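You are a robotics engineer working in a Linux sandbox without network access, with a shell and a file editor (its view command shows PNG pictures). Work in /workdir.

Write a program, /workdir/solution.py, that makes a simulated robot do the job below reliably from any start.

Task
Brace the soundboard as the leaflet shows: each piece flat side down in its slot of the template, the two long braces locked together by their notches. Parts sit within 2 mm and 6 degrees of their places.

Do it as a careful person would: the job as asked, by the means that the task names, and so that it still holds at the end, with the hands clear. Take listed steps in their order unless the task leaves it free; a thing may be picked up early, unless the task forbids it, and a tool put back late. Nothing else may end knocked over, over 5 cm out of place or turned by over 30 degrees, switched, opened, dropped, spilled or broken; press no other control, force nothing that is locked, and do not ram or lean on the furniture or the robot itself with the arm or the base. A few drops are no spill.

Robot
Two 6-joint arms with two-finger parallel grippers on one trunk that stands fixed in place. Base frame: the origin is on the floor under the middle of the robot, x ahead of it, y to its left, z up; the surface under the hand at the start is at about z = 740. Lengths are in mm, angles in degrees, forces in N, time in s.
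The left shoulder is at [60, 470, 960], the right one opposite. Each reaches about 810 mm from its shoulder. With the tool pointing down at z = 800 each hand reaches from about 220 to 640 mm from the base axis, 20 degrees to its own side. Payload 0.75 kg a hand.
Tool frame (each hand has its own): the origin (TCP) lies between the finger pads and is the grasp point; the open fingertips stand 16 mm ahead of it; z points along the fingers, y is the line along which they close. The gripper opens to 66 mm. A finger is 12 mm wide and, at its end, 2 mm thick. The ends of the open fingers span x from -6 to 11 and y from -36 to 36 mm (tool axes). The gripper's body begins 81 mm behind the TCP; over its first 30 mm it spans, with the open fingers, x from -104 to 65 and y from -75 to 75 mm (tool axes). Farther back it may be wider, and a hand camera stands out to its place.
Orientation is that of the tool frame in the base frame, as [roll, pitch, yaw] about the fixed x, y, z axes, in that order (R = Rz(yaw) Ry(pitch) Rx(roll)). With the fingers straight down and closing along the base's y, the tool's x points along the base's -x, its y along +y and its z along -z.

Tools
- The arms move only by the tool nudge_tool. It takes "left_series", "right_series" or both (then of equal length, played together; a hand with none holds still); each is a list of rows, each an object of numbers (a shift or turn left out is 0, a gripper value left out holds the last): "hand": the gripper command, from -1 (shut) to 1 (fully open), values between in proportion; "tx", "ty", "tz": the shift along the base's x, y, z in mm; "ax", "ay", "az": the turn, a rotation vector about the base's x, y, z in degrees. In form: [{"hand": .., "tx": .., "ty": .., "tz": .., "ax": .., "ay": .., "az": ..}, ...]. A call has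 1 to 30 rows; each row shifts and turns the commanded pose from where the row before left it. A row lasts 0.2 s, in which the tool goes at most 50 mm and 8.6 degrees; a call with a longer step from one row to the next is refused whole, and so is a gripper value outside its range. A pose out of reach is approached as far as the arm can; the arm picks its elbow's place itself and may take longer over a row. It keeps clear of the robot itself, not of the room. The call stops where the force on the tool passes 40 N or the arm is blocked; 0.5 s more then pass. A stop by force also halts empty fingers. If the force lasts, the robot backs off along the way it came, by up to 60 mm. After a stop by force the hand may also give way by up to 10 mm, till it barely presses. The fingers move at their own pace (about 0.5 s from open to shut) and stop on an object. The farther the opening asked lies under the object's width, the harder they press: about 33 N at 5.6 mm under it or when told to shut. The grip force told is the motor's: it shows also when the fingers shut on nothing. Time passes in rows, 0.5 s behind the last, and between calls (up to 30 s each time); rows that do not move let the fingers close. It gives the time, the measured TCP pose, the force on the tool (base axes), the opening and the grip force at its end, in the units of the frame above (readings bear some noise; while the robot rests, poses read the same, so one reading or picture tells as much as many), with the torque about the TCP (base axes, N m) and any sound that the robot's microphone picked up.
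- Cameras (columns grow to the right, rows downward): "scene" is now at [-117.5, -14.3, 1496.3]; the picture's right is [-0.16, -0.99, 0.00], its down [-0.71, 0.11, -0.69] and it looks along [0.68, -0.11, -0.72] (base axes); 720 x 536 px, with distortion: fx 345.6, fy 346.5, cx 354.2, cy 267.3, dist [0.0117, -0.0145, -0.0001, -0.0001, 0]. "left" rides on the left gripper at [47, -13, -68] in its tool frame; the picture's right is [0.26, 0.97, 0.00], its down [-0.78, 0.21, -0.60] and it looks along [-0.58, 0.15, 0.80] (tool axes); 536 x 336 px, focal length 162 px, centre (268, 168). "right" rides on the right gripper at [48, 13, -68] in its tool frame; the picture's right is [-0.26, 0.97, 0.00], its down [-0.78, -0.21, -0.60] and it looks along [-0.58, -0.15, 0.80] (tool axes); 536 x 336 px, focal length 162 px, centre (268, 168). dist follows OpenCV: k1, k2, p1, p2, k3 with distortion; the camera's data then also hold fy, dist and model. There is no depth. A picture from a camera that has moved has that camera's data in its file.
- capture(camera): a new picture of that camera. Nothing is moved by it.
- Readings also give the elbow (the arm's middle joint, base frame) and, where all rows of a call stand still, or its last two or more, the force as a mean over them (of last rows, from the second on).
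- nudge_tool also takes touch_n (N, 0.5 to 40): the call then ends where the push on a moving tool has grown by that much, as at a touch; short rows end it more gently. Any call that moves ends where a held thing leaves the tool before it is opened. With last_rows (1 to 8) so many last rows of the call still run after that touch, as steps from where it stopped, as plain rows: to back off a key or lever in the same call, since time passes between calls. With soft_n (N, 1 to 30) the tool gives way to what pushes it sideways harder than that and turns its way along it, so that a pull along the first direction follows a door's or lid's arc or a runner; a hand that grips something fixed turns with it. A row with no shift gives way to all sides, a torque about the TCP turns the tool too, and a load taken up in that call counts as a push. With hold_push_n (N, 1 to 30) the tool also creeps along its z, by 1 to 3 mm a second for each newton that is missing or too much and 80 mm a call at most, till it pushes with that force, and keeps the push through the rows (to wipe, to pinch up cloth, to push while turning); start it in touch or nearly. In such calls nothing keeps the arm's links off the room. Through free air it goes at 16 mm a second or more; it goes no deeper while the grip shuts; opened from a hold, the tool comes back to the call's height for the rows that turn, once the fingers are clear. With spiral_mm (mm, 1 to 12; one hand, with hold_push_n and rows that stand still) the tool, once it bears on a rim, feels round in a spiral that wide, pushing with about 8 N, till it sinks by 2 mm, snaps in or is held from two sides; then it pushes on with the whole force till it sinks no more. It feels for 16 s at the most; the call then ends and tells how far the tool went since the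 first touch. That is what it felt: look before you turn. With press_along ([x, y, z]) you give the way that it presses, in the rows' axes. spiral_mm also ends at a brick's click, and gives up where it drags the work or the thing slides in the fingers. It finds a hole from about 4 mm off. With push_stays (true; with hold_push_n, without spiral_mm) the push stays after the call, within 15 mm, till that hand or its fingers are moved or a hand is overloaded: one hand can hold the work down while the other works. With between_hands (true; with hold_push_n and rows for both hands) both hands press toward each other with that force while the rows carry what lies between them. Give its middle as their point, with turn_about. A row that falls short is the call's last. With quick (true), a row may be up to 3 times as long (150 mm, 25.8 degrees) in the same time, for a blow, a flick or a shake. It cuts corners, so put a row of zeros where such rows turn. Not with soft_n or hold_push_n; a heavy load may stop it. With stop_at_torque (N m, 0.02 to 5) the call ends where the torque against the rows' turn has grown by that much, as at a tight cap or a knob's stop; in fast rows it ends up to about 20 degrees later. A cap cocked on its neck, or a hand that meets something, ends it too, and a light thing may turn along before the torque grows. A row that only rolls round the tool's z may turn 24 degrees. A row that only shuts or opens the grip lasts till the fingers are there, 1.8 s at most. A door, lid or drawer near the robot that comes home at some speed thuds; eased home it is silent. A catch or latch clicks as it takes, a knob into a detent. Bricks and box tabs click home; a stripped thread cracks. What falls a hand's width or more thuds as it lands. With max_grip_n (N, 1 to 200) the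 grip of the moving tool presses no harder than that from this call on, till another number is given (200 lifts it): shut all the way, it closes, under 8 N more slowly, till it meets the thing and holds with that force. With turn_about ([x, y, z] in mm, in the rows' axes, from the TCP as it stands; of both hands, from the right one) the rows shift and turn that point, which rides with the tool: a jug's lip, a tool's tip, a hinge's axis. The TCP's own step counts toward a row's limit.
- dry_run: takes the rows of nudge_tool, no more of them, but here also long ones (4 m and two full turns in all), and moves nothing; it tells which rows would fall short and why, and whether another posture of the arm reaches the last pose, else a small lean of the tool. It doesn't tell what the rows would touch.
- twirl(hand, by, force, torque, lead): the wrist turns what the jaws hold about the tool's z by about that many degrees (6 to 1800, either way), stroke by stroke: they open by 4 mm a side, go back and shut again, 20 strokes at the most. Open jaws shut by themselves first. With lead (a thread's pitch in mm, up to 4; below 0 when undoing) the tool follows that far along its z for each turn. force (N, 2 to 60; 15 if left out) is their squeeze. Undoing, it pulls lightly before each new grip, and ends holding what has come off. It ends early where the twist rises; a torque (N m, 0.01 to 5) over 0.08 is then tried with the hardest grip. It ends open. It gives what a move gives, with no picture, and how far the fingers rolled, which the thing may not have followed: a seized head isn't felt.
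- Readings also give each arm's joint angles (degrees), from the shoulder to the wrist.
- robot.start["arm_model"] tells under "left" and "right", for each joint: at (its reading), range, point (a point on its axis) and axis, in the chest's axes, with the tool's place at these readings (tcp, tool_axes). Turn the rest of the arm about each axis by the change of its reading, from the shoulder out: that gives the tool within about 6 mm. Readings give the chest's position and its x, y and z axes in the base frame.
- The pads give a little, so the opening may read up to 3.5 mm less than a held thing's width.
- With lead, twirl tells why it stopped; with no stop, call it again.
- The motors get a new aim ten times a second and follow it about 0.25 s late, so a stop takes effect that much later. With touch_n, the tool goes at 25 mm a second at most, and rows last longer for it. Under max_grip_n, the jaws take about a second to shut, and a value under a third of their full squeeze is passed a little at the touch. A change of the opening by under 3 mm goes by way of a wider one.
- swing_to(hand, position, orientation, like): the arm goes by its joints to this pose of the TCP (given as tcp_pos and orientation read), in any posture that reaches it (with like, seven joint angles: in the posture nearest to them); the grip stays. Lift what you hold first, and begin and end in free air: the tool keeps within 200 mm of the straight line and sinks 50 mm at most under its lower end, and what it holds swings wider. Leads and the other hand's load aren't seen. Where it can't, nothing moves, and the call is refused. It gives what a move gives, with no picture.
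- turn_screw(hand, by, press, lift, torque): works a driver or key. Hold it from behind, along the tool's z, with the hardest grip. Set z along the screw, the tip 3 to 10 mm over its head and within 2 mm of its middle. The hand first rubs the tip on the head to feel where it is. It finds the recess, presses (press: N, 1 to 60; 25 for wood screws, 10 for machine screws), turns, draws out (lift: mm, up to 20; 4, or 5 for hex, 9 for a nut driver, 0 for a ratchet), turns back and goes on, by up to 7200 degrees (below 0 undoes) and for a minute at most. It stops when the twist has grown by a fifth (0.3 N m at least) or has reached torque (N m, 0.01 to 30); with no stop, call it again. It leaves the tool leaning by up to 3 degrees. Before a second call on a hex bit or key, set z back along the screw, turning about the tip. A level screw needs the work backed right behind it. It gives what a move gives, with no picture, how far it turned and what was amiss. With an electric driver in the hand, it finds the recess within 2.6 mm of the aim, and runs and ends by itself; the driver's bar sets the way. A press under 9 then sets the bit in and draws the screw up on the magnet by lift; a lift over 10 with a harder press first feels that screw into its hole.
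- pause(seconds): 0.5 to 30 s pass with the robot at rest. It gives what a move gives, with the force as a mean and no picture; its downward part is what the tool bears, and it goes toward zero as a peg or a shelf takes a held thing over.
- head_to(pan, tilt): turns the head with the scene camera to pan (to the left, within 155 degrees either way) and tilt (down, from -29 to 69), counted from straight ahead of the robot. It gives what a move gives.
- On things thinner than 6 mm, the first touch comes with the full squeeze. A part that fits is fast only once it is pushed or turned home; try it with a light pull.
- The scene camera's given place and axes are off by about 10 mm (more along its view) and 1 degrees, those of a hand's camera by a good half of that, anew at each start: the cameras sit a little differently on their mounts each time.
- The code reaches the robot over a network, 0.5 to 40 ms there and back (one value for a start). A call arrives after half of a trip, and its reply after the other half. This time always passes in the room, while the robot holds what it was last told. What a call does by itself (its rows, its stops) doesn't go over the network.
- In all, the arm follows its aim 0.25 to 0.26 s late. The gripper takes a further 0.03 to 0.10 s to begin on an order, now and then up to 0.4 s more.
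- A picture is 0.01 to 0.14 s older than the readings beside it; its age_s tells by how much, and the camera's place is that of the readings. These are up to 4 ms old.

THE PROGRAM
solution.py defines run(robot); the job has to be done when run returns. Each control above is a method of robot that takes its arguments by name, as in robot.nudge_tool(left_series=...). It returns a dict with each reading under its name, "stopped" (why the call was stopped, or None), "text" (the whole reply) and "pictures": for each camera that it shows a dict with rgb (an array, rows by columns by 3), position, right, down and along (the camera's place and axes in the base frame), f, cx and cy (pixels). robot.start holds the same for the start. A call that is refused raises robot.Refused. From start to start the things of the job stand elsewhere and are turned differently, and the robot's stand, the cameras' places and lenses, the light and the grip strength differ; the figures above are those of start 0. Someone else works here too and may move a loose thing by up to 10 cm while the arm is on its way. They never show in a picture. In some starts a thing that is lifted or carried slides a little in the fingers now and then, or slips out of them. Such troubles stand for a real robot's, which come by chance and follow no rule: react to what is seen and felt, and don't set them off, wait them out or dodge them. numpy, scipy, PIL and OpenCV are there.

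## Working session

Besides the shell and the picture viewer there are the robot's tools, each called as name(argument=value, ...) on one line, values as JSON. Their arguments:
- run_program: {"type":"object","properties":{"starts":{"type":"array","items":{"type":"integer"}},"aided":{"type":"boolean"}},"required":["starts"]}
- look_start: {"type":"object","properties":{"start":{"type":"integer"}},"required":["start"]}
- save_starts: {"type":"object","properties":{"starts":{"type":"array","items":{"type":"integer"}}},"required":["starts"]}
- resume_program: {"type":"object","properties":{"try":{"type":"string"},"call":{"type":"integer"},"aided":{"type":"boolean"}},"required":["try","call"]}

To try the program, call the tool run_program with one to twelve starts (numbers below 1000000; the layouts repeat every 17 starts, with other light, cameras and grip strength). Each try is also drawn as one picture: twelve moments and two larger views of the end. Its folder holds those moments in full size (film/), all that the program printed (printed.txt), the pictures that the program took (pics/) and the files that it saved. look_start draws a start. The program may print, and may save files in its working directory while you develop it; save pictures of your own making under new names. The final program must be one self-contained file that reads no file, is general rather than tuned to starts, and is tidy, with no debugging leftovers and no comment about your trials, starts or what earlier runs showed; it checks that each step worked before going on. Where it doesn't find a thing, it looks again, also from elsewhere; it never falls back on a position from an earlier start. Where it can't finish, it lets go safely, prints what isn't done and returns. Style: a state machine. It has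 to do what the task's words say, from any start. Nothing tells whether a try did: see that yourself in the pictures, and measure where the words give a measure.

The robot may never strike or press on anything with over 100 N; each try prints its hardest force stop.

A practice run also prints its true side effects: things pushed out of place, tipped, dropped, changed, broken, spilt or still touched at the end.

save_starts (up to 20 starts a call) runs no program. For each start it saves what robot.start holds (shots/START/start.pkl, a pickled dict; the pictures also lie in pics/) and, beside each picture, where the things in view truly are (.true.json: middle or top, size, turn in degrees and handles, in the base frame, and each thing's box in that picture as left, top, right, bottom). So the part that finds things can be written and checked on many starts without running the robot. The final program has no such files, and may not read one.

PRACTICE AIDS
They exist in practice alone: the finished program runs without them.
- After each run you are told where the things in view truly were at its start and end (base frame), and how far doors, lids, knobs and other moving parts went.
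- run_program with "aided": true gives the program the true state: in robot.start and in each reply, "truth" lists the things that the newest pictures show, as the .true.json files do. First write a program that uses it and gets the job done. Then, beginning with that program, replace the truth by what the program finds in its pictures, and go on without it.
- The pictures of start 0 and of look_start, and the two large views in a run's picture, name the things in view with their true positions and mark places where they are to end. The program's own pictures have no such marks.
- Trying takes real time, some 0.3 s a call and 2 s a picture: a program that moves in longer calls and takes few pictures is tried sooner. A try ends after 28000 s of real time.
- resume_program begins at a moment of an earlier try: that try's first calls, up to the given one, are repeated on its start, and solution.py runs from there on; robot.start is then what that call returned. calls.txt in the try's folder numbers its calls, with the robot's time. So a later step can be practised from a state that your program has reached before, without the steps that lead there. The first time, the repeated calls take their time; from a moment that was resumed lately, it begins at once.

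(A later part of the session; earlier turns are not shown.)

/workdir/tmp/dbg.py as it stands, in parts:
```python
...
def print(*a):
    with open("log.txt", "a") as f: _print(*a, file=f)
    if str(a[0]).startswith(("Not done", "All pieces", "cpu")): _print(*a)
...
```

run_program(starts=[221,222,224,225,227,228,230,231,233,235,236,237])

```text
start 221: the program ran to its end; ended at 1114 s after 540 calls; force stops 0; side effects: none; picture: runs/032_start221/film.png
truly, at the start (base frame, mm): notched long brace middle [539.0, 185.0, 748.0], turned -7.0 degrees; lapped long brace middle [576.0, 250.0, 748.0], turned 177.0 degrees; thick cross bar middle [444.0, -362.0, 748.0], turned -4.0 degrees; long tone bar middle [509.0, 359.0, 746.0], turned -13.0 degrees; short tone bar middle [390.0, 303.0, 746.0], turned 2.0 degrees; finger brace middle [667.0, -399.0, 745.0], turned 130.0 degrees; finger brace middle [588.0, -372.0, 745.0], turned -75.0 degrees; finger brace middle [525.0, -488.0, 745.0], turned -170.0 degrees; finger brace middle [630.0, -508.0, 745.0], turned 44.0 degrees; bridge plate middle [452.0, -444.0, 748.0], turned -99.0 degrees; flat neck brace middle [381.0, -496.0, 757.0], turned -16.0 degrees; ribbed rest middle [390.0, -466.0, 747.0], turned -106.0 degrees
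truly, at the end (base frame, mm): notched long brace middle [482.0, -98.0, 763.0], turned -45.0 degrees; lapped long brace middle [519.0, -97.0, 763.0], turned -135.0 degrees; thick cross bar middle [499.0, -243.0, 763.0], turned 0.0 degrees; long tone bar middle [488.0, 19.0, 761.0], turned -16.0 degrees; short tone bar middle [518.0, 62.0, 761.0], turned -16.0 degrees; finger brace middle [560.0, -104.0, 760.0], turned 135.0 degrees; finger brace middle [553.0, -207.0, 760.0], turned -90.0 degrees; finger brace middle [442.0, -104.0, 760.0], turned -135.0 degrees; finger brace middle [447.0, -207.0, 760.0], turned 90.0 degrees; bridge plate middle [500.0, -40.0, 757.0], turned 180.0 degrees; flat neck brace middle [500.0, -272.0, 758.0], turned 0.0 degrees; ribbed rest middle [390.0, -466.0, 747.0], turned -106.0 degrees; silver pickup middle [378.0, 718.0, 751.0], turned -90.0 degrees
All pieces are in their slots.

start 222: the program ran to its end; ended at 1168 s after 561 calls; force stops 0; side effects: none; picture: runs/032_start222/film.png
truly, at the start (base frame, mm): notched long brace middle [426.0, 123.0, 748.0], turned 3.0 degrees; lapped long brace middle [513.0, 163.0, 748.0], turned 3.0 degrees; thick cross bar middle [390.0, -621.0, 748.0], turned 141.0 degrees; long tone bar middle [534.0, 330.0, 746.0], turned 49.0 degrees; short tone bar middle [346.0, 337.0, 746.0], turned -63.0 degrees; finger brace middle [529.0, -513.0, 745.0], turned -72.0 degrees; finger brace middle [592.0, -438.0, 745.0], turned 4.0 degrees; finger brace middle [749.0, -422.0, 745.0], turned -34.0 degrees; finger brace middle [611.0, -544.0, 745.0], turned 158.0 degrees; bridge plate middle [322.0, -411.0, 756.0], turned -23.0 degrees; flat neck brace middle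 [329.0, -482.0, 757.0], turned 2.0 degrees; ribbed rest middle [328.0, -451.0, 747.0], turned -88.0 degrees
truly, at the end (base frame, mm): notched long brace middle [432.0, -147.0, 763.0], turned -45.0 degrees; lapped long brace middle [469.0, -147.0, 763.0], turned -135.0 degrees; thick cross bar middle [451.0, -293.0, 763.0], turned 180.0 degrees; long tone bar middle [438.0, -31.0, 761.0], turned -16.0 degrees; short tone bar middle [468.0, 12.0, 761.0], turned 164.0 degrees; finger brace middle [391.0, -154.0, 760.0], turned 45.0 degrees; finger brace middle [503.0, -257.0, 760.0], turned 90.0 degrees; finger brace middle [397.0, -257.0, 760.0], turned 90.0 degrees; finger brace middle [509.0, -155.0, 760.0], turned 135.0 degrees; bridge plate middle [450.0, -90.0, 757.0], turned 0.0 degrees; flat neck brace middle [450.0, -323.0, 758.0], turned 0.0 degrees; ribbed rest middle [328.0, -451.0, 747.0], turned -88.0 degrees; silver pickup middle [328.0, 668.0, 751.0], turned -90.0 degrees; wide pickup ring middle [440.0, 668.0, 743.0], turned -90.0 degrees; slim white pickup middle [328.0, 740.0, 751.0], turned -90.0 degrees
All pieces are in their slots.

start 224: the program ran to its end; ended at 1179 s after 550 calls; force stops 0; side effects: none; picture: runs/032_start224/film.png
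truly, at the start (base frame, mm): notched long brace middle [508.0, 188.0, 748.0], turned 4.0 degrees; lapped long brace middle [500.0, 228.0, 748.0], turned 178.0 degrees; thick cross bar middle [467.0, -369.0, 748.0], turned 9.0 degrees; long tone bar middle [536.0, 292.0, 746.0], turned 2.0 degrees; short tone bar middle [392.0, 405.0, 746.0], turned 147.0 degrees; finger brace middle [709.0, -324.0, 745.0], turned 76.0 degrees; finger brace middle [651.0, -389.0, 745.0], turned 147.0 degrees; finger brace middle [653.0, -480.0, 745.0], turned -135.0 degrees; finger brace middle [604.0, -556.0, 745.0], turned 166.0 degrees; bridge plate middle [560.0, -474.0, 742.0], turned 179.0 degrees; flat neck brace middle [396.0, -493.0, 757.0], turned 11.0 degrees; silver pickup middle [378.0, 718.0, 751.0], turned -90.0 degrees; wide pickup ring middle [490.0, 718.0, 743.0], turned -90.0 degrees; slim white pickup middle [378.0, 790.0, 751.0], turned -90.0 degrees; slim pickup ring middle [490.0, 790.0, 743.0], turned -90.0 degrees; black pickup middle [378.0, 862.0, 751.0], turned -90.0 degrees
truly, at the end (base frame, mm): notched long brace middle [482.0, -98.0, 763.0], turned -45.0 degrees; lapped long brace middle [519.0, -97.0, 763.0], turned -135.0 degrees; thick cross bar middle [501.0, -243.0, 763.0], turned 0.0 degrees; long tone bar middle [488.0, 19.0, 761.0], turned -16.0 degrees; short tone bar middle [518.0, 62.0, 761.0], turned 164.0 degrees; finger brace middle [447.0, -207.0, 760.0], turned 90.0 degrees; finger brace middle [560.0, -104.0, 760.0], turned 135.0 degrees; finger brace middle [553.0, -207.0, 760.0], turned -90.0 degrees; finger brace middle [442.0, -104.0, 760.0], turned -135.0 degrees; bridge plate middle [500.0, -40.0, 757.0], turned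 180.0 degrees; flat neck brace middle [500.0, -273.0, 758.0], turned 0.0 degrees; ribbed rest middle [390.0, -463.0, 747.0], turned -79.0 degrees; silver pickup middle [378.0, 718.0, 751.0], turned -90.0 degrees
Setback: the fingers don't get to their place on the bridge plate
All pieces are in their slots.

start 225: the program ran to its end; ended at 1358 s after 664 calls; force stops 0; side effects: none; picture: runs/032_start225/film.png
truly, at the start (base frame, mm): notched long brace middle [504.0, 181.0, 748.0], turned -5.0 degrees; lapped long brace middle [514.0, 234.0, 748.0], turned 1.0 degrees; thick cross bar middle [449.0, -372.0, 748.0], turned 6.0 degrees; long tone bar middle [628.0, 369.0, 746.0], turned 136.0 degrees; short tone bar middle [391.0, 385.0, 746.0], turned -146.0 degrees; finger brace middle [692.0, -364.0, 745.0], turned -109.0 degrees; finger brace middle [610.0, -357.0, 745.0], turned 12.0 degrees; finger brace middle [575.0, -411.0, 745.0], turned 140.0 degrees; finger brace middle [657.0, -503.0, 745.0], turned 92.0 degrees; bridge plate middle [568.0, -465.0, 742.0], turned -23.0 degrees; flat neck brace middle [388.0, -491.0, 757.0], turned -7.0 degrees; ribbed rest middle [391.0, -460.0, 747.0], turned -97.0 degrees
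truly, at the end (base frame, mm): notched long brace middle [482.0, -97.0, 763.0], turned -45.0 degrees; lapped long brace middle [519.0, -97.0, 763.0], turned -135.0 degrees; thick cross bar middle [499.0, -244.0, 763.0], turned 0.0 degrees; long tone bar middle [488.0, 18.0, 761.0], turned 164.0 degrees; short tone bar middle [518.0, 62.0, 761.0], turned 164.0 degrees; finger brace middle [447.0, -207.0, 760.0], turned -90.0 degrees; finger brace middle [440.0, -104.0, 760.0], turned 45.0 degrees; finger brace middle [559.0, -103.0, 760.0], turned 135.0 degrees; finger brace middle [553.0, -207.0, 760.0], turned -90.0 degrees; bridge plate middle [500.0, -40.0, 757.0], turned 0.0 degrees; flat neck brace middle [500.0, -272.0, 758.0], turned 0.0 degrees; ribbed rest middle [391.0, -460.0, 747.0], turned -97.0 degrees; silver pickup middle [378.0, 718.0, 751.0], turned -90.0 degrees
Setback: the short tone bar didn't go in
Setback: the finger brace didn't go in
Setback: the finger brace isn't where it should be
Setback: the finger brace isn't where it should be
Setback: the finger brace isn't where it should be
All pieces are in their slots.

start 227: the program ran to its end; ended at 1367 s after 637 calls; force stops 0; side effects: none; picture: runs/032_start227/film.png
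truly, at the start (base frame, mm): notched long brace middle [523.0, 285.0, 748.0], turned 1.0 degrees; lapped long brace middle [524.0, 330.0, 748.0], turned 0.0 degrees; thick cross bar middle [382.0, -467.0, 748.0], turned 87.0 degrees; long tone bar middle [520.0, 372.0, 746.0], turned 1.0 degrees; short tone bar middle [542.0, 450.0, 746.0], turned -51.0 degrees; finger brace middle [689.0, -294.0, 745.0], turned 125.0 degrees; finger brace middle [569.0, -278.0, 745.0], turned -14.0 degrees; finger brace middle [624.0, -366.0, 745.0], turned 164.0 degrees; finger brace middle [628.0, -489.0, 745.0], turned 74.0 degrees; bridge plate middle [537.0, -356.0, 752.0], turned 36.0 degrees; flat neck brace middle [492.0, -434.0, 757.0], turned 9.0 degrees; ribbed rest middle [487.0, -404.0, 747.0], turned -81.0 degrees
truly, at the end (base frame, mm): notched long brace middle [531.0, 4.0, 763.0], turned -45.0 degrees; lapped long brace middle [568.0, 4.0, 763.0], turned -135.0 degrees; thick cross bar middle [551.0, -144.0, 763.0], turned 180.0 degrees; long tone bar middle [538.0, 118.0, 761.0], turned -16.0 degrees; short tone bar middle [568.0, 162.0, 761.0], turned -16.0 degrees; finger brace middle [497.0, -107.0, 760.0], turned -90.0 degrees; finger brace middle [491.0, -4.0, 760.0], turned 45.0 degrees; finger brace middle [608.0, -4.0, 760.0], turned -45.0 degrees; finger brace middle [603.0, -107.0, 760.0], turned 90.0 degrees; bridge plate middle [550.0, 59.0, 757.0], turned 180.0 degrees; flat neck brace middle [550.0, -172.0, 758.0], turned 0.0 degrees; ribbed rest middle [487.0, -403.0, 747.0], turned -81.0 degrees
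Setback: the bridge plate isn't where it should be
All pieces are in their slots.

start 228: the program ran to its end; ended at 1175 s after 557 calls; force stops 0; side effects: none; picture: runs/032_start228/film.png
truly, at the start (base frame, mm): notched long brace middle [473.0, 201.0, 748.0], turned -1.0 degrees; lapped long brace middle [440.0, 228.0, 748.0], turned 0.0 degrees; thick cross bar middle [391.0, -399.0, 748.0], turned -29.0 degrees; long tone bar middle [442.0, 266.0, 746.0], turned 6.0 degrees; short tone bar middle [394.0, 322.0, 746.0], turned -12.0 degrees; finger brace middle [542.0, -357.0, 745.0], turned -25.0 degrees; finger brace middle [574.0, -433.0, 745.0], turned 17.0 degrees; finger brace middle [480.0, -517.0, 745.0], turned 175.0 degrees; finger brace middle [376.0, -599.0, 745.0], turned -158.0 degrees; bridge plate middle [320.0, -417.0, 753.0], turned -104.0 degrees; flat neck brace middle [335.0, -502.0, 757.0], turned -28.0 degrees; ribbed rest middle [350.0, -475.0, 747.0], turned -118.0 degrees
truly, at the end (base frame, mm): notched long brace middle [432.0, -97.0, 763.0], turned -45.0 degrees; lapped long brace middle [469.0, -97.0, 763.0], turned -135.0 degrees; thick cross bar middle [451.0, -243.0, 763.0], turned 0.0 degrees; long tone bar middle [438.0, 19.0, 761.0], turned -16.0 degrees; short tone bar middle [468.0, 62.0, 761.0], turned -16.0 degrees; finger brace middle [509.0, -105.0, 760.0], turned -45.0 degrees; finger brace middle [503.0, -207.0, 760.0], turned 90.0 degrees; finger brace middle [390.0, -104.0, 760.0], turned -135.0 degrees; finger brace middle [397.0, -209.0, 760.0], turned -90.0 degrees; bridge plate middle [450.0, -40.0, 757.0], turned 0.0 degrees; flat neck brace middle [450.0,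 -272.0, 758.0], turned 0.0 degrees; ribbed rest middle [350.0, -475.0, 747.0], turned -118.0 degrees; silver pickup middle [328.0, 718.0, 751.0], turned -90.0 degrees; wide pickup ring middle [440.0, 718.0, 743.0], turned -90.0 degrees
All pieces are in their slots.

start 230: the program ran to its end; ended at 1218 s after 586 calls; force stops 0; side effects: none; picture: runs/032_start230/film.png
truly, at the start (base frame, mm): notched long brace middle [493.0, 232.0, 748.0], turned -3.0 degrees; lapped long brace middle [486.0, 271.0, 748.0], turned 0.0 degrees; thick cross bar middle [399.0, -320.0, 748.0], turned -9.0 degrees; long tone bar middle [420.0, 317.0, 746.0], turned 167.0 degrees; short tone bar middle [625.0, 397.0, 746.0], turned 39.0 degrees; finger brace middle [629.0, -320.0, 745.0], turned -132.0 degrees; finger brace middle [576.0, -367.0, 745.0], turned 41.0 degrees; finger brace middle [514.0, -444.0, 745.0], turned -11.0 degrees; finger brace middle [653.0, -403.0, 745.0], turned -37.0 degrees; bridge plate middle [449.0, -366.0, 754.0], turned -128.0 degrees; flat neck brace middle [381.0, -436.0, 757.0], turned -9.0 degrees; ribbed rest middle [386.0, -405.0, 747.0], turned -99.0 degrees
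truly, at the end (base frame, mm): notched long brace middle [482.0, -48.0, 763.0], turned -45.0 degrees; lapped long brace middle [519.0, -47.0, 763.0], turned -135.0 degrees; thick cross bar middle [499.0, -194.0, 763.0], turned 0.0 degrees; long tone bar middle [487.0, 69.0, 761.0], turned 164.0 degrees; short tone bar middle [518.0, 112.0, 761.0], turned -16.0 degrees; finger brace middle [446.0, -158.0, 760.0], turned -90.0 degrees; finger brace middle [553.0, -157.0, 760.0], turned 90.0 degrees; finger brace middle [441.0, -54.0, 760.0], turned 45.0 degrees; finger brace middle [560.0, -54.0, 760.0], turned -45.0 degrees; bridge plate middle [500.0, 9.0, 757.0], turned -180.0 degrees; flat neck brace middle [500.0, -223.0, 758.0], turned 0.0 degrees; ribbed rest middle [386.0, -405.0, 747.0], turned -99.0 degrees; silver pickup middle [378.0, 768.0, 751.0], turned -90.0 degrees
Setback: the flat neck brace isn't seated
Setback: the flat neck brace isn't seated
Setback: the flat neck brace isn't seated
All pieces are in their slots.

start 231: the program ran to its end; ended at 1472 s after 649 calls; force stops 0; side effects: none; picture: runs/032_start231/film.png
truly, at the start (base frame, mm): notched long brace middle [490.0, 174.0, 748.0], turned 2.0 degrees; lapped long brace middle [527.0, 231.0, 748.0], turned 3.0 degrees; thick cross bar middle [563.0, -606.0, 748.0], turned -4.0 degrees; long tone bar middle [466.0, 269.0, 746.0], turned 0.0 degrees; short tone bar middle [522.0, 345.0, 746.0], turned -155.0 degrees; finger brace middle [654.0, -378.0, 745.0], turned -149.0 degrees; finger brace middle [546.0, -447.0, 745.0], turned -35.0 degrees; finger brace middle [542.0, -386.0, 745.0], turned -47.0 degrees; finger brace middle [616.0,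 -538.0, 745.0], turned 49.0 degrees; bridge plate middle [409.0, -372.0, 753.0], turned -34.0 degrees; flat neck brace middle [401.0, -460.0, 757.0], turned -30.0 degrees; ribbed rest middle [417.0, -433.0, 747.0], turned -120.0 degrees
truly, at the end (base frame, mm): notched long brace middle [482.0, -97.0, 763.0], turned -45.0 degrees; lapped long brace middle [519.0, -97.0, 763.0], turned -135.0 degrees; thick cross bar middle [500.0, -243.0, 763.0], turned 0.0 degrees; long tone bar middle [488.0, 19.0, 761.0], turned 164.0 degrees; short tone bar middle [518.0, 62.0, 761.0], turned 164.0 degrees; finger brace middle [553.0, -207.0, 760.0], turned -90.0 degrees; finger brace middle [447.0, -207.0, 760.0], turned 90.0 degrees; finger brace middle [560.0, -104.0, 760.0], turned -45.0 degrees; finger brace middle [442.0, -104.0, 760.0], turned 45.0 degrees; bridge plate middle [500.0, -41.0, 757.0], turned 180.0 degrees; flat neck brace middle [500.0, -272.0, 758.0], turned 0.0 degrees; ribbed rest middle [417.0, -433.0, 747.0], turned -120.0 degrees; silver pickup middle [378.0, 718.0, 751.0], turned -90.0 degrees
Setback: the bridge plate isn't where it should be
Setback: the right arm stopped in row 12 (right hand): the held thing left the tool; the commanded pose is now the measured one
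Setback: the finger brace isn't where it should be
All pieces are in their slots.

start 233: the program ran to its end; ended at 1351 s after 666 calls; force stops 0; side effects: none; picture: runs/032_start233/film.png
truly, at the start (base frame, mm): notched long brace middle [504.0, 269.0, 748.0], turned -1.0 degrees; lapped long brace middle [507.0, 320.0, 748.0], turned -3.0 degrees; thick cross bar middle [380.0, -392.0, 748.0], turned -90.0 degrees; long tone bar middle [650.0, 541.0, 746.0], turned 8.0 degrees; short tone bar middle [533.0, 444.0, 746.0], turned 53.0 degrees; finger brace middle [722.0, -285.0, 745.0], turned 121.0 degrees; finger brace middle [664.0, -326.0, 745.0], turned 78.0 degrees; finger brace middle [742.0, -443.0, 745.0], turned -156.0 degrees; finger brace middle [541.0, -459.0, 745.0], turned 30.0 degrees; bridge plate middle [543.0, -315.0, 752.0], turned 41.0 degrees; flat neck brace middle [494.0, -378.0, 757.0], turned 2.0 degrees; ribbed rest middle [493.0, -347.0, 747.0], turned -88.0 degrees
truly, at the end (base frame, mm): notched long brace middle [532.0, 3.0, 763.0], turned -45.0 degrees; lapped long brace middle [569.0, 3.0, 763.0], turned -135.0 degrees; thick cross bar middle [551.0, -143.0, 763.0], turned 0.0 degrees; long tone bar middle [538.0, 118.0, 761.0], turned -16.0 degrees; short tone bar middle [568.0, 161.0, 761.0], turned -16.0 degrees; finger brace middle [497.0, -107.0, 760.0], turned -90.0 degrees; finger brace middle [491.0, -5.0, 760.0], turned 45.0 degrees; finger brace middle [603.0, -107.0, 760.0], turned -90.0 degrees; finger brace middle [609.0, -5.0, 760.0], turned 135.0 degrees; bridge plate middle [550.0, 60.0, 757.0], turned 180.0 degrees; flat neck brace middle [550.0, -172.0, 758.0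], turned 0.0 degrees; ribbed rest middle [492.0, -347.0, 747.0], turned -88.0 degrees
Setback: the finger brace isn't seated
All pieces are in their slots.

start 235: the program ran to its end; ended at 1259 s after 595 calls; force stops 0; side effects: none; picture: runs/032_start235/film.png
truly, at the start (base frame, mm): notched long brace middle [549.0, 243.0, 748.0], turned 4.0 degrees; lapped long brace middle [549.0, 280.0, 748.0], turned -1.0 degrees; thick cross bar middle [469.0, -321.0, 748.0], turned 1.0 degrees; long tone bar middle [538.0, 336.0, 746.0], turned 2.0 degrees; short tone bar middle [548.0, 454.0, 746.0], turned 38.0 degrees; finger brace middle [699.0, -312.0, 745.0], turned 45.0 degrees; finger brace middle [617.0, -340.0, 745.0], turned -8.0 degrees; finger brace middle [677.0, -377.0, 745.0], turned -163.0 degrees; finger brace middle [584.0, -380.0, 745.0], turned 31.0 degrees; bridge plate middle [518.0, -369.0, 753.0], turned 93.0 degrees; flat neck brace middle [471.0, -438.0, 757.0], turned 1.0 degrees; ribbed rest middle [471.0, -407.0, 747.0], turned -89.0 degrees
truly, at the end (base frame, mm): notched long brace middle [532.0, -47.0, 763.0], turned -45.0 degrees; lapped long brace middle [569.0, -46.0, 763.0], turned -135.0 degrees; thick cross bar middle [551.0, -193.0, 763.0], turned 0.0 degrees; long tone bar middle [538.0, 68.0, 761.0], turned -16.0 degrees; short tone bar middle [568.0, 111.0, 761.0], turned -16.0 degrees; finger brace middle [497.0, -157.0, 760.0], turned 90.0 degrees; finger brace middle [610.0, -54.0, 760.0], turned -45.0 degrees; finger brace middle [603.0, -157.0, 760.0], turned -90.0 degrees; finger brace middle [491.0, -53.0, 760.0], turned 45.0 degrees; bridge plate middle [550.0, 10.0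, 757.0], turned 0.0 degrees; flat neck brace middle [550.0, -222.0, 758.0], turned 0.0 degrees; ribbed rest middle [468.0, -408.0, 747.0], turned -88.0 degrees
Setback: the bridge plate isn't where it should be
Setback: the bridge plate isn't where it should be
Setback: the finger brace isn't seated
All pieces are in their slots.

start 236: the program ran to its end; ended at 1493 s after 728 calls; force stops 0; side effects: none; picture: runs/032_start236/film.png
truly, at the start (base frame, mm): notched long brace middle [603.0, 242.0, 748.0], turned -2.0 degrees; lapped long brace middle [506.0, 292.0, 748.0], turned 1.0 degrees; thick cross bar middle [465.0, -311.0, 748.0], turned 0.0 degrees; long tone bar middle [597.0, 320.0, 746.0], turned -2.0 degrees; short tone bar middle [545.0, 468.0, 746.0], turned 165.0 degrees; finger brace middle [685.0, -379.0, 745.0], turned -107.0 degrees; finger brace middle [679.0, -331.0, 745.0], turned -2.0 degrees; finger brace middle [622.0, -425.0, 745.0], turned -73.0 degrees; finger brace middle [607.0, -502.0, 745.0], turned 13.0 degrees; bridge plate middle [563.0, -363.0, 742.0], turned 104.0 degrees; flat neck brace middle [482.0, -427.0, 757.0], turned 8.0 degrees; ribbed rest middle [478.0, -397.0, 747.0], turned -82.0 degrees
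truly, at the end (base frame, mm): notched long brace middle [532.0, -47.0, 763.0], turned -45.0 degrees; lapped long brace middle [569.0, -47.0, 763.0], turned -135.0 degrees; thick cross bar middle [551.0, -193.0, 763.0], turned 0.0 degrees; long tone bar middle [538.0, 68.0, 761.0], turned -16.0 degrees; short tone bar middle [568.0, 112.0, 761.0], turned 164.0 degrees; finger brace middle [603.0, -157.0, 760.0], turned -90.0 degrees; finger brace middle [497.0, -157.0, 760.0], turned 90.0 degrees; finger brace middle [492.0, -54.0, 760.0], turned 45.0 degrees; finger brace middle [610.0, -54.0, 760.0], turned -45.0 degrees; bridge plate middle [550.0, 10.0, 757.0], turned 0.0 degrees; flat neck brace middle [550.0, -222.0, 758.0], turned 0.0 degrees; ribbed rest middle [477.0, -399.0, 747.0], turned -82.0 degrees; silver pickup middle [428.0, 768.0, 751.0], turned -90.0 degrees
Setback: the left arm stopped in row 12 (left hand): the held thing left the tool; the commanded pose is now the measured one
Setback: the left arm stopped in row 9 (left hand): the held thing left the tool; the commanded pose is now the measured one
Setback: the finger brace isn't where it should be
Setback: the finger brace isn't seated
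Setback: the finger brace isn't seated
All pieces are in their slots.

start 237: the program ran to its end; ended at 1182 s after 561 calls; force stops 0; side effects: none; picture: runs/032_start237/film.png
truly, at the start (base frame, mm): notched long brace middle [491.0, 186.0, 748.0], turned 0.0 degrees; lapped long brace middle [517.0, 233.0, 748.0], turned 3.0 degrees; thick cross bar middle [407.0, -367.0, 748.0], turned 0.0 degrees; long tone bar middle [466.0, 380.0, 746.0], turned 165.0 degrees; short tone bar middle [581.0, 281.0, 746.0], turned 3.0 degrees; finger brace middle [558.0, -375.0, 745.0], turned 171.0 degrees; finger brace middle [582.0, -483.0, 745.0], turned -23.0 degrees; finger brace middle [625.0, -417.0, 745.0], turned 14.0 degrees; finger brace middle [628.0, -488.0, 745.0], turned -107.0 degrees; bridge plate middle [453.0, -415.0, 756.0], turned 137.0 degrees; flat neck brace middle [425.0, -485.0, 757.0], turned 0.0 degrees; ribbed rest middle [425.0, -454.0, 747.0], turned -90.0 degrees
truly, at the end (base frame, mm): notched long brace middle [482.0, -97.0, 763.0], turned -45.0 degrees; lapped long brace middle [519.0, -97.0, 763.0], turned -135.0 degrees; thick cross bar middle [499.0, -243.0, 763.0], turned 0.0 degrees; long tone bar middle [488.0, 18.0, 761.0], turned 164.0 degrees; short tone bar middle [518.0, 62.0, 761.0], turned -16.0 degrees; finger brace middle [560.0, -104.0, 760.0], turned 135.0 degrees; finger brace middle [441.0, -103.0, 760.0], turned 45.0 degrees; finger brace middle [553.0, -207.0, 760.0], turned 90.0 degrees; finger brace middle [447.0, -207.0, 760.0], turned -90.0 degrees; bridge plate middle [500.0, -40.0, 757.0], turned 180.0 degrees; flat neck brace middle [500.0, -272.0, 758.0], turned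 0.0 degrees; ribbed rest middle [425.0, -454.0, 747.0], turned -90.0 degrees; silver pickup middle [378.0, 718.0, 751.0], turned -90.0 degrees; wide pickup ring middle [490.0, 718.0, 743.0], turned -90.0 degrees; slim white pickup middle [378.0, 790.0, 751.0], turned -90.0 degrees
Setback: the finger brace isn't where it should be
All pieces are in their slots.
```

View /workdir/runs/032_start236/film.png

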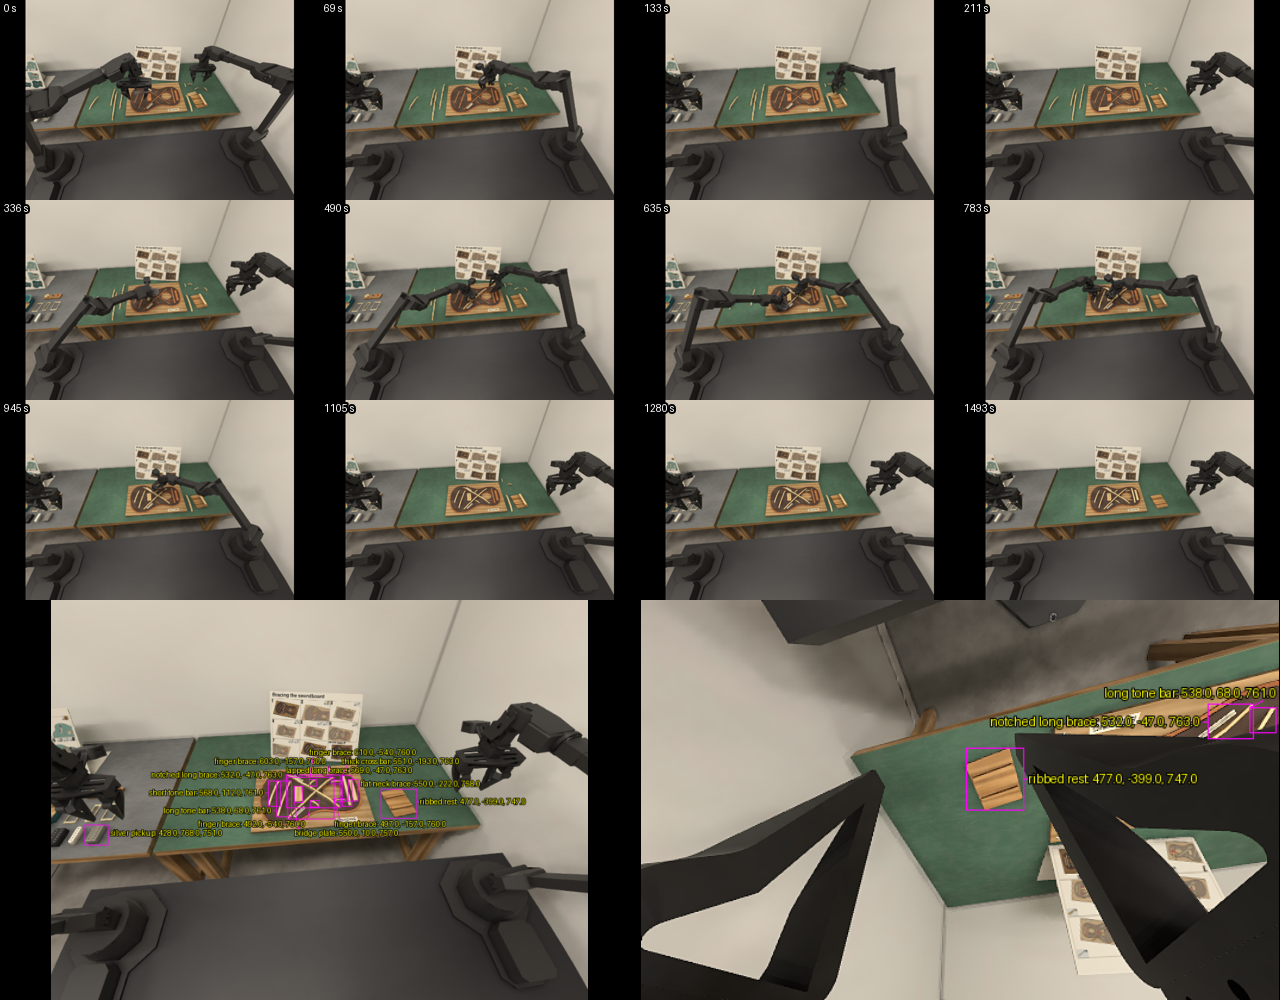

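```bash
cd /workdir; ls runs/032_start236 runs/032_start236/film; ls runs/032_start236/pics | tail -12
```

```text
runs/032_start236:
calls.txt
film
film.png
pics
printed.txt
solution.py

runs/032_start236/film:
00_0s.png
01_69s.png
02_133s.png
03_211s.png
04_336s.png
05_490s.png
06_635s.png
07_783s.png
08_945s.png
09_1105s.png
10_1280s.png
11_1493s.png
761_right.json
761_right.png
763_right.json
763_right.png
765_right.json
765_right.png
767_right.json
767_right.png
770_right.json
770_right.png
774_right.json
774_right.png
```

```bash
cd /workdir; cmp solution.py runs/032_start236/solution.py && echo same; cat > tmp/endsheet.py <<'EOF'
import sys, glob, json, os, cv2, numpy as np
# last overview pictures of the hand cameras for each run of a batch
prefix = sys.argv[1]
for d in sorted(glob.glob(f"/workdir/runs/{prefix}_*")):
    print(d, [os.path.basename(p) for p in sorted(glob.glob(d + "/pics/*.png"), key=lambda p: int(os.path.basename(p).split('_')[0]))[-16:]])
    break
EOF
python tmp/endsheet.py 032; grep -n -i -E "left the tool|thud" runs/032_start23[16]/calls.txt | cut -c1-300; tail -25 runs/032_start221/calls.txt | cut -c1-140
```

```text
same
/workdir/runs/032_start221 ['530_scene.png', '532_right.png', '534_right.png', '543_right.png', '557_right.png', '558_left.png', '563_left.png', '564_right.png', '568_right.png', '570_scene.png', '572_left.png', '574_left.png', '576_left.png', '579_right.png', '581_right.png', '583_right.png']
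516 1059.0 s nudge_tool
517 1060.2 s nudge_tool
518 1062.4 s nudge_tool
519 1063.9 s nudge_tool
520 1063.9 s capture
521 1063.9 s capture
522 1070.7 s nudge_tool
523 1072.2 s nudge_tool
524 1072.2 s capture
525 1078.8 s nudge_tool
526 1078.8 s capture
527 1084.8 s nudge_tool
528 1084.8 s capture
529 1087.8 s nudge_tool
530 1087.8 s capture
531 1090.6 s nudge_tool
532 1090.6 s capture
533 1097.0 s nudge_tool
534 1101.9 s nudge_tool
535 1101.9 s capture
536 1105.0 s nudge_tool
537 1105.0 s capture
538 1107.8 s nudge_tool
539 1107.8 s capture
540 1113.8 s nudge_tool
```

```bash
cd /workdir; cat > tmp/endsheet.py <<'EOF'
import sys, glob, os, cv2, numpy as np
prefix, back = sys.argv[1], int(sys.argv[2])
tiles = []
for d in sorted(glob.glob(f"/workdir/runs/{prefix}_*")):
    pics = sorted(glob.glob(d + "/pics/*.png"), key=lambda p: int(os.path.basename(p).split('_')[0]))
    im = cv2.imread(pics[-back])
    cv2.putText(im, d[-3:], (8, 325), 0, 0.8, (0, 255, 255), 2)
    tiles.append(im)
while len(tiles) % 3: tiles.append(tiles[0] * 0)
cv2.imwrite(f"/workdir/tmp/end_{prefix}_{back}.png", np.vstack([np.hstack(tiles[i:i + 3]) for i in range(0, len(tiles), 3)]))
EOF
python tmp/endsheet.py 032 2; python tmp/endsheet.py 032 5
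```

```text
(no output)
```

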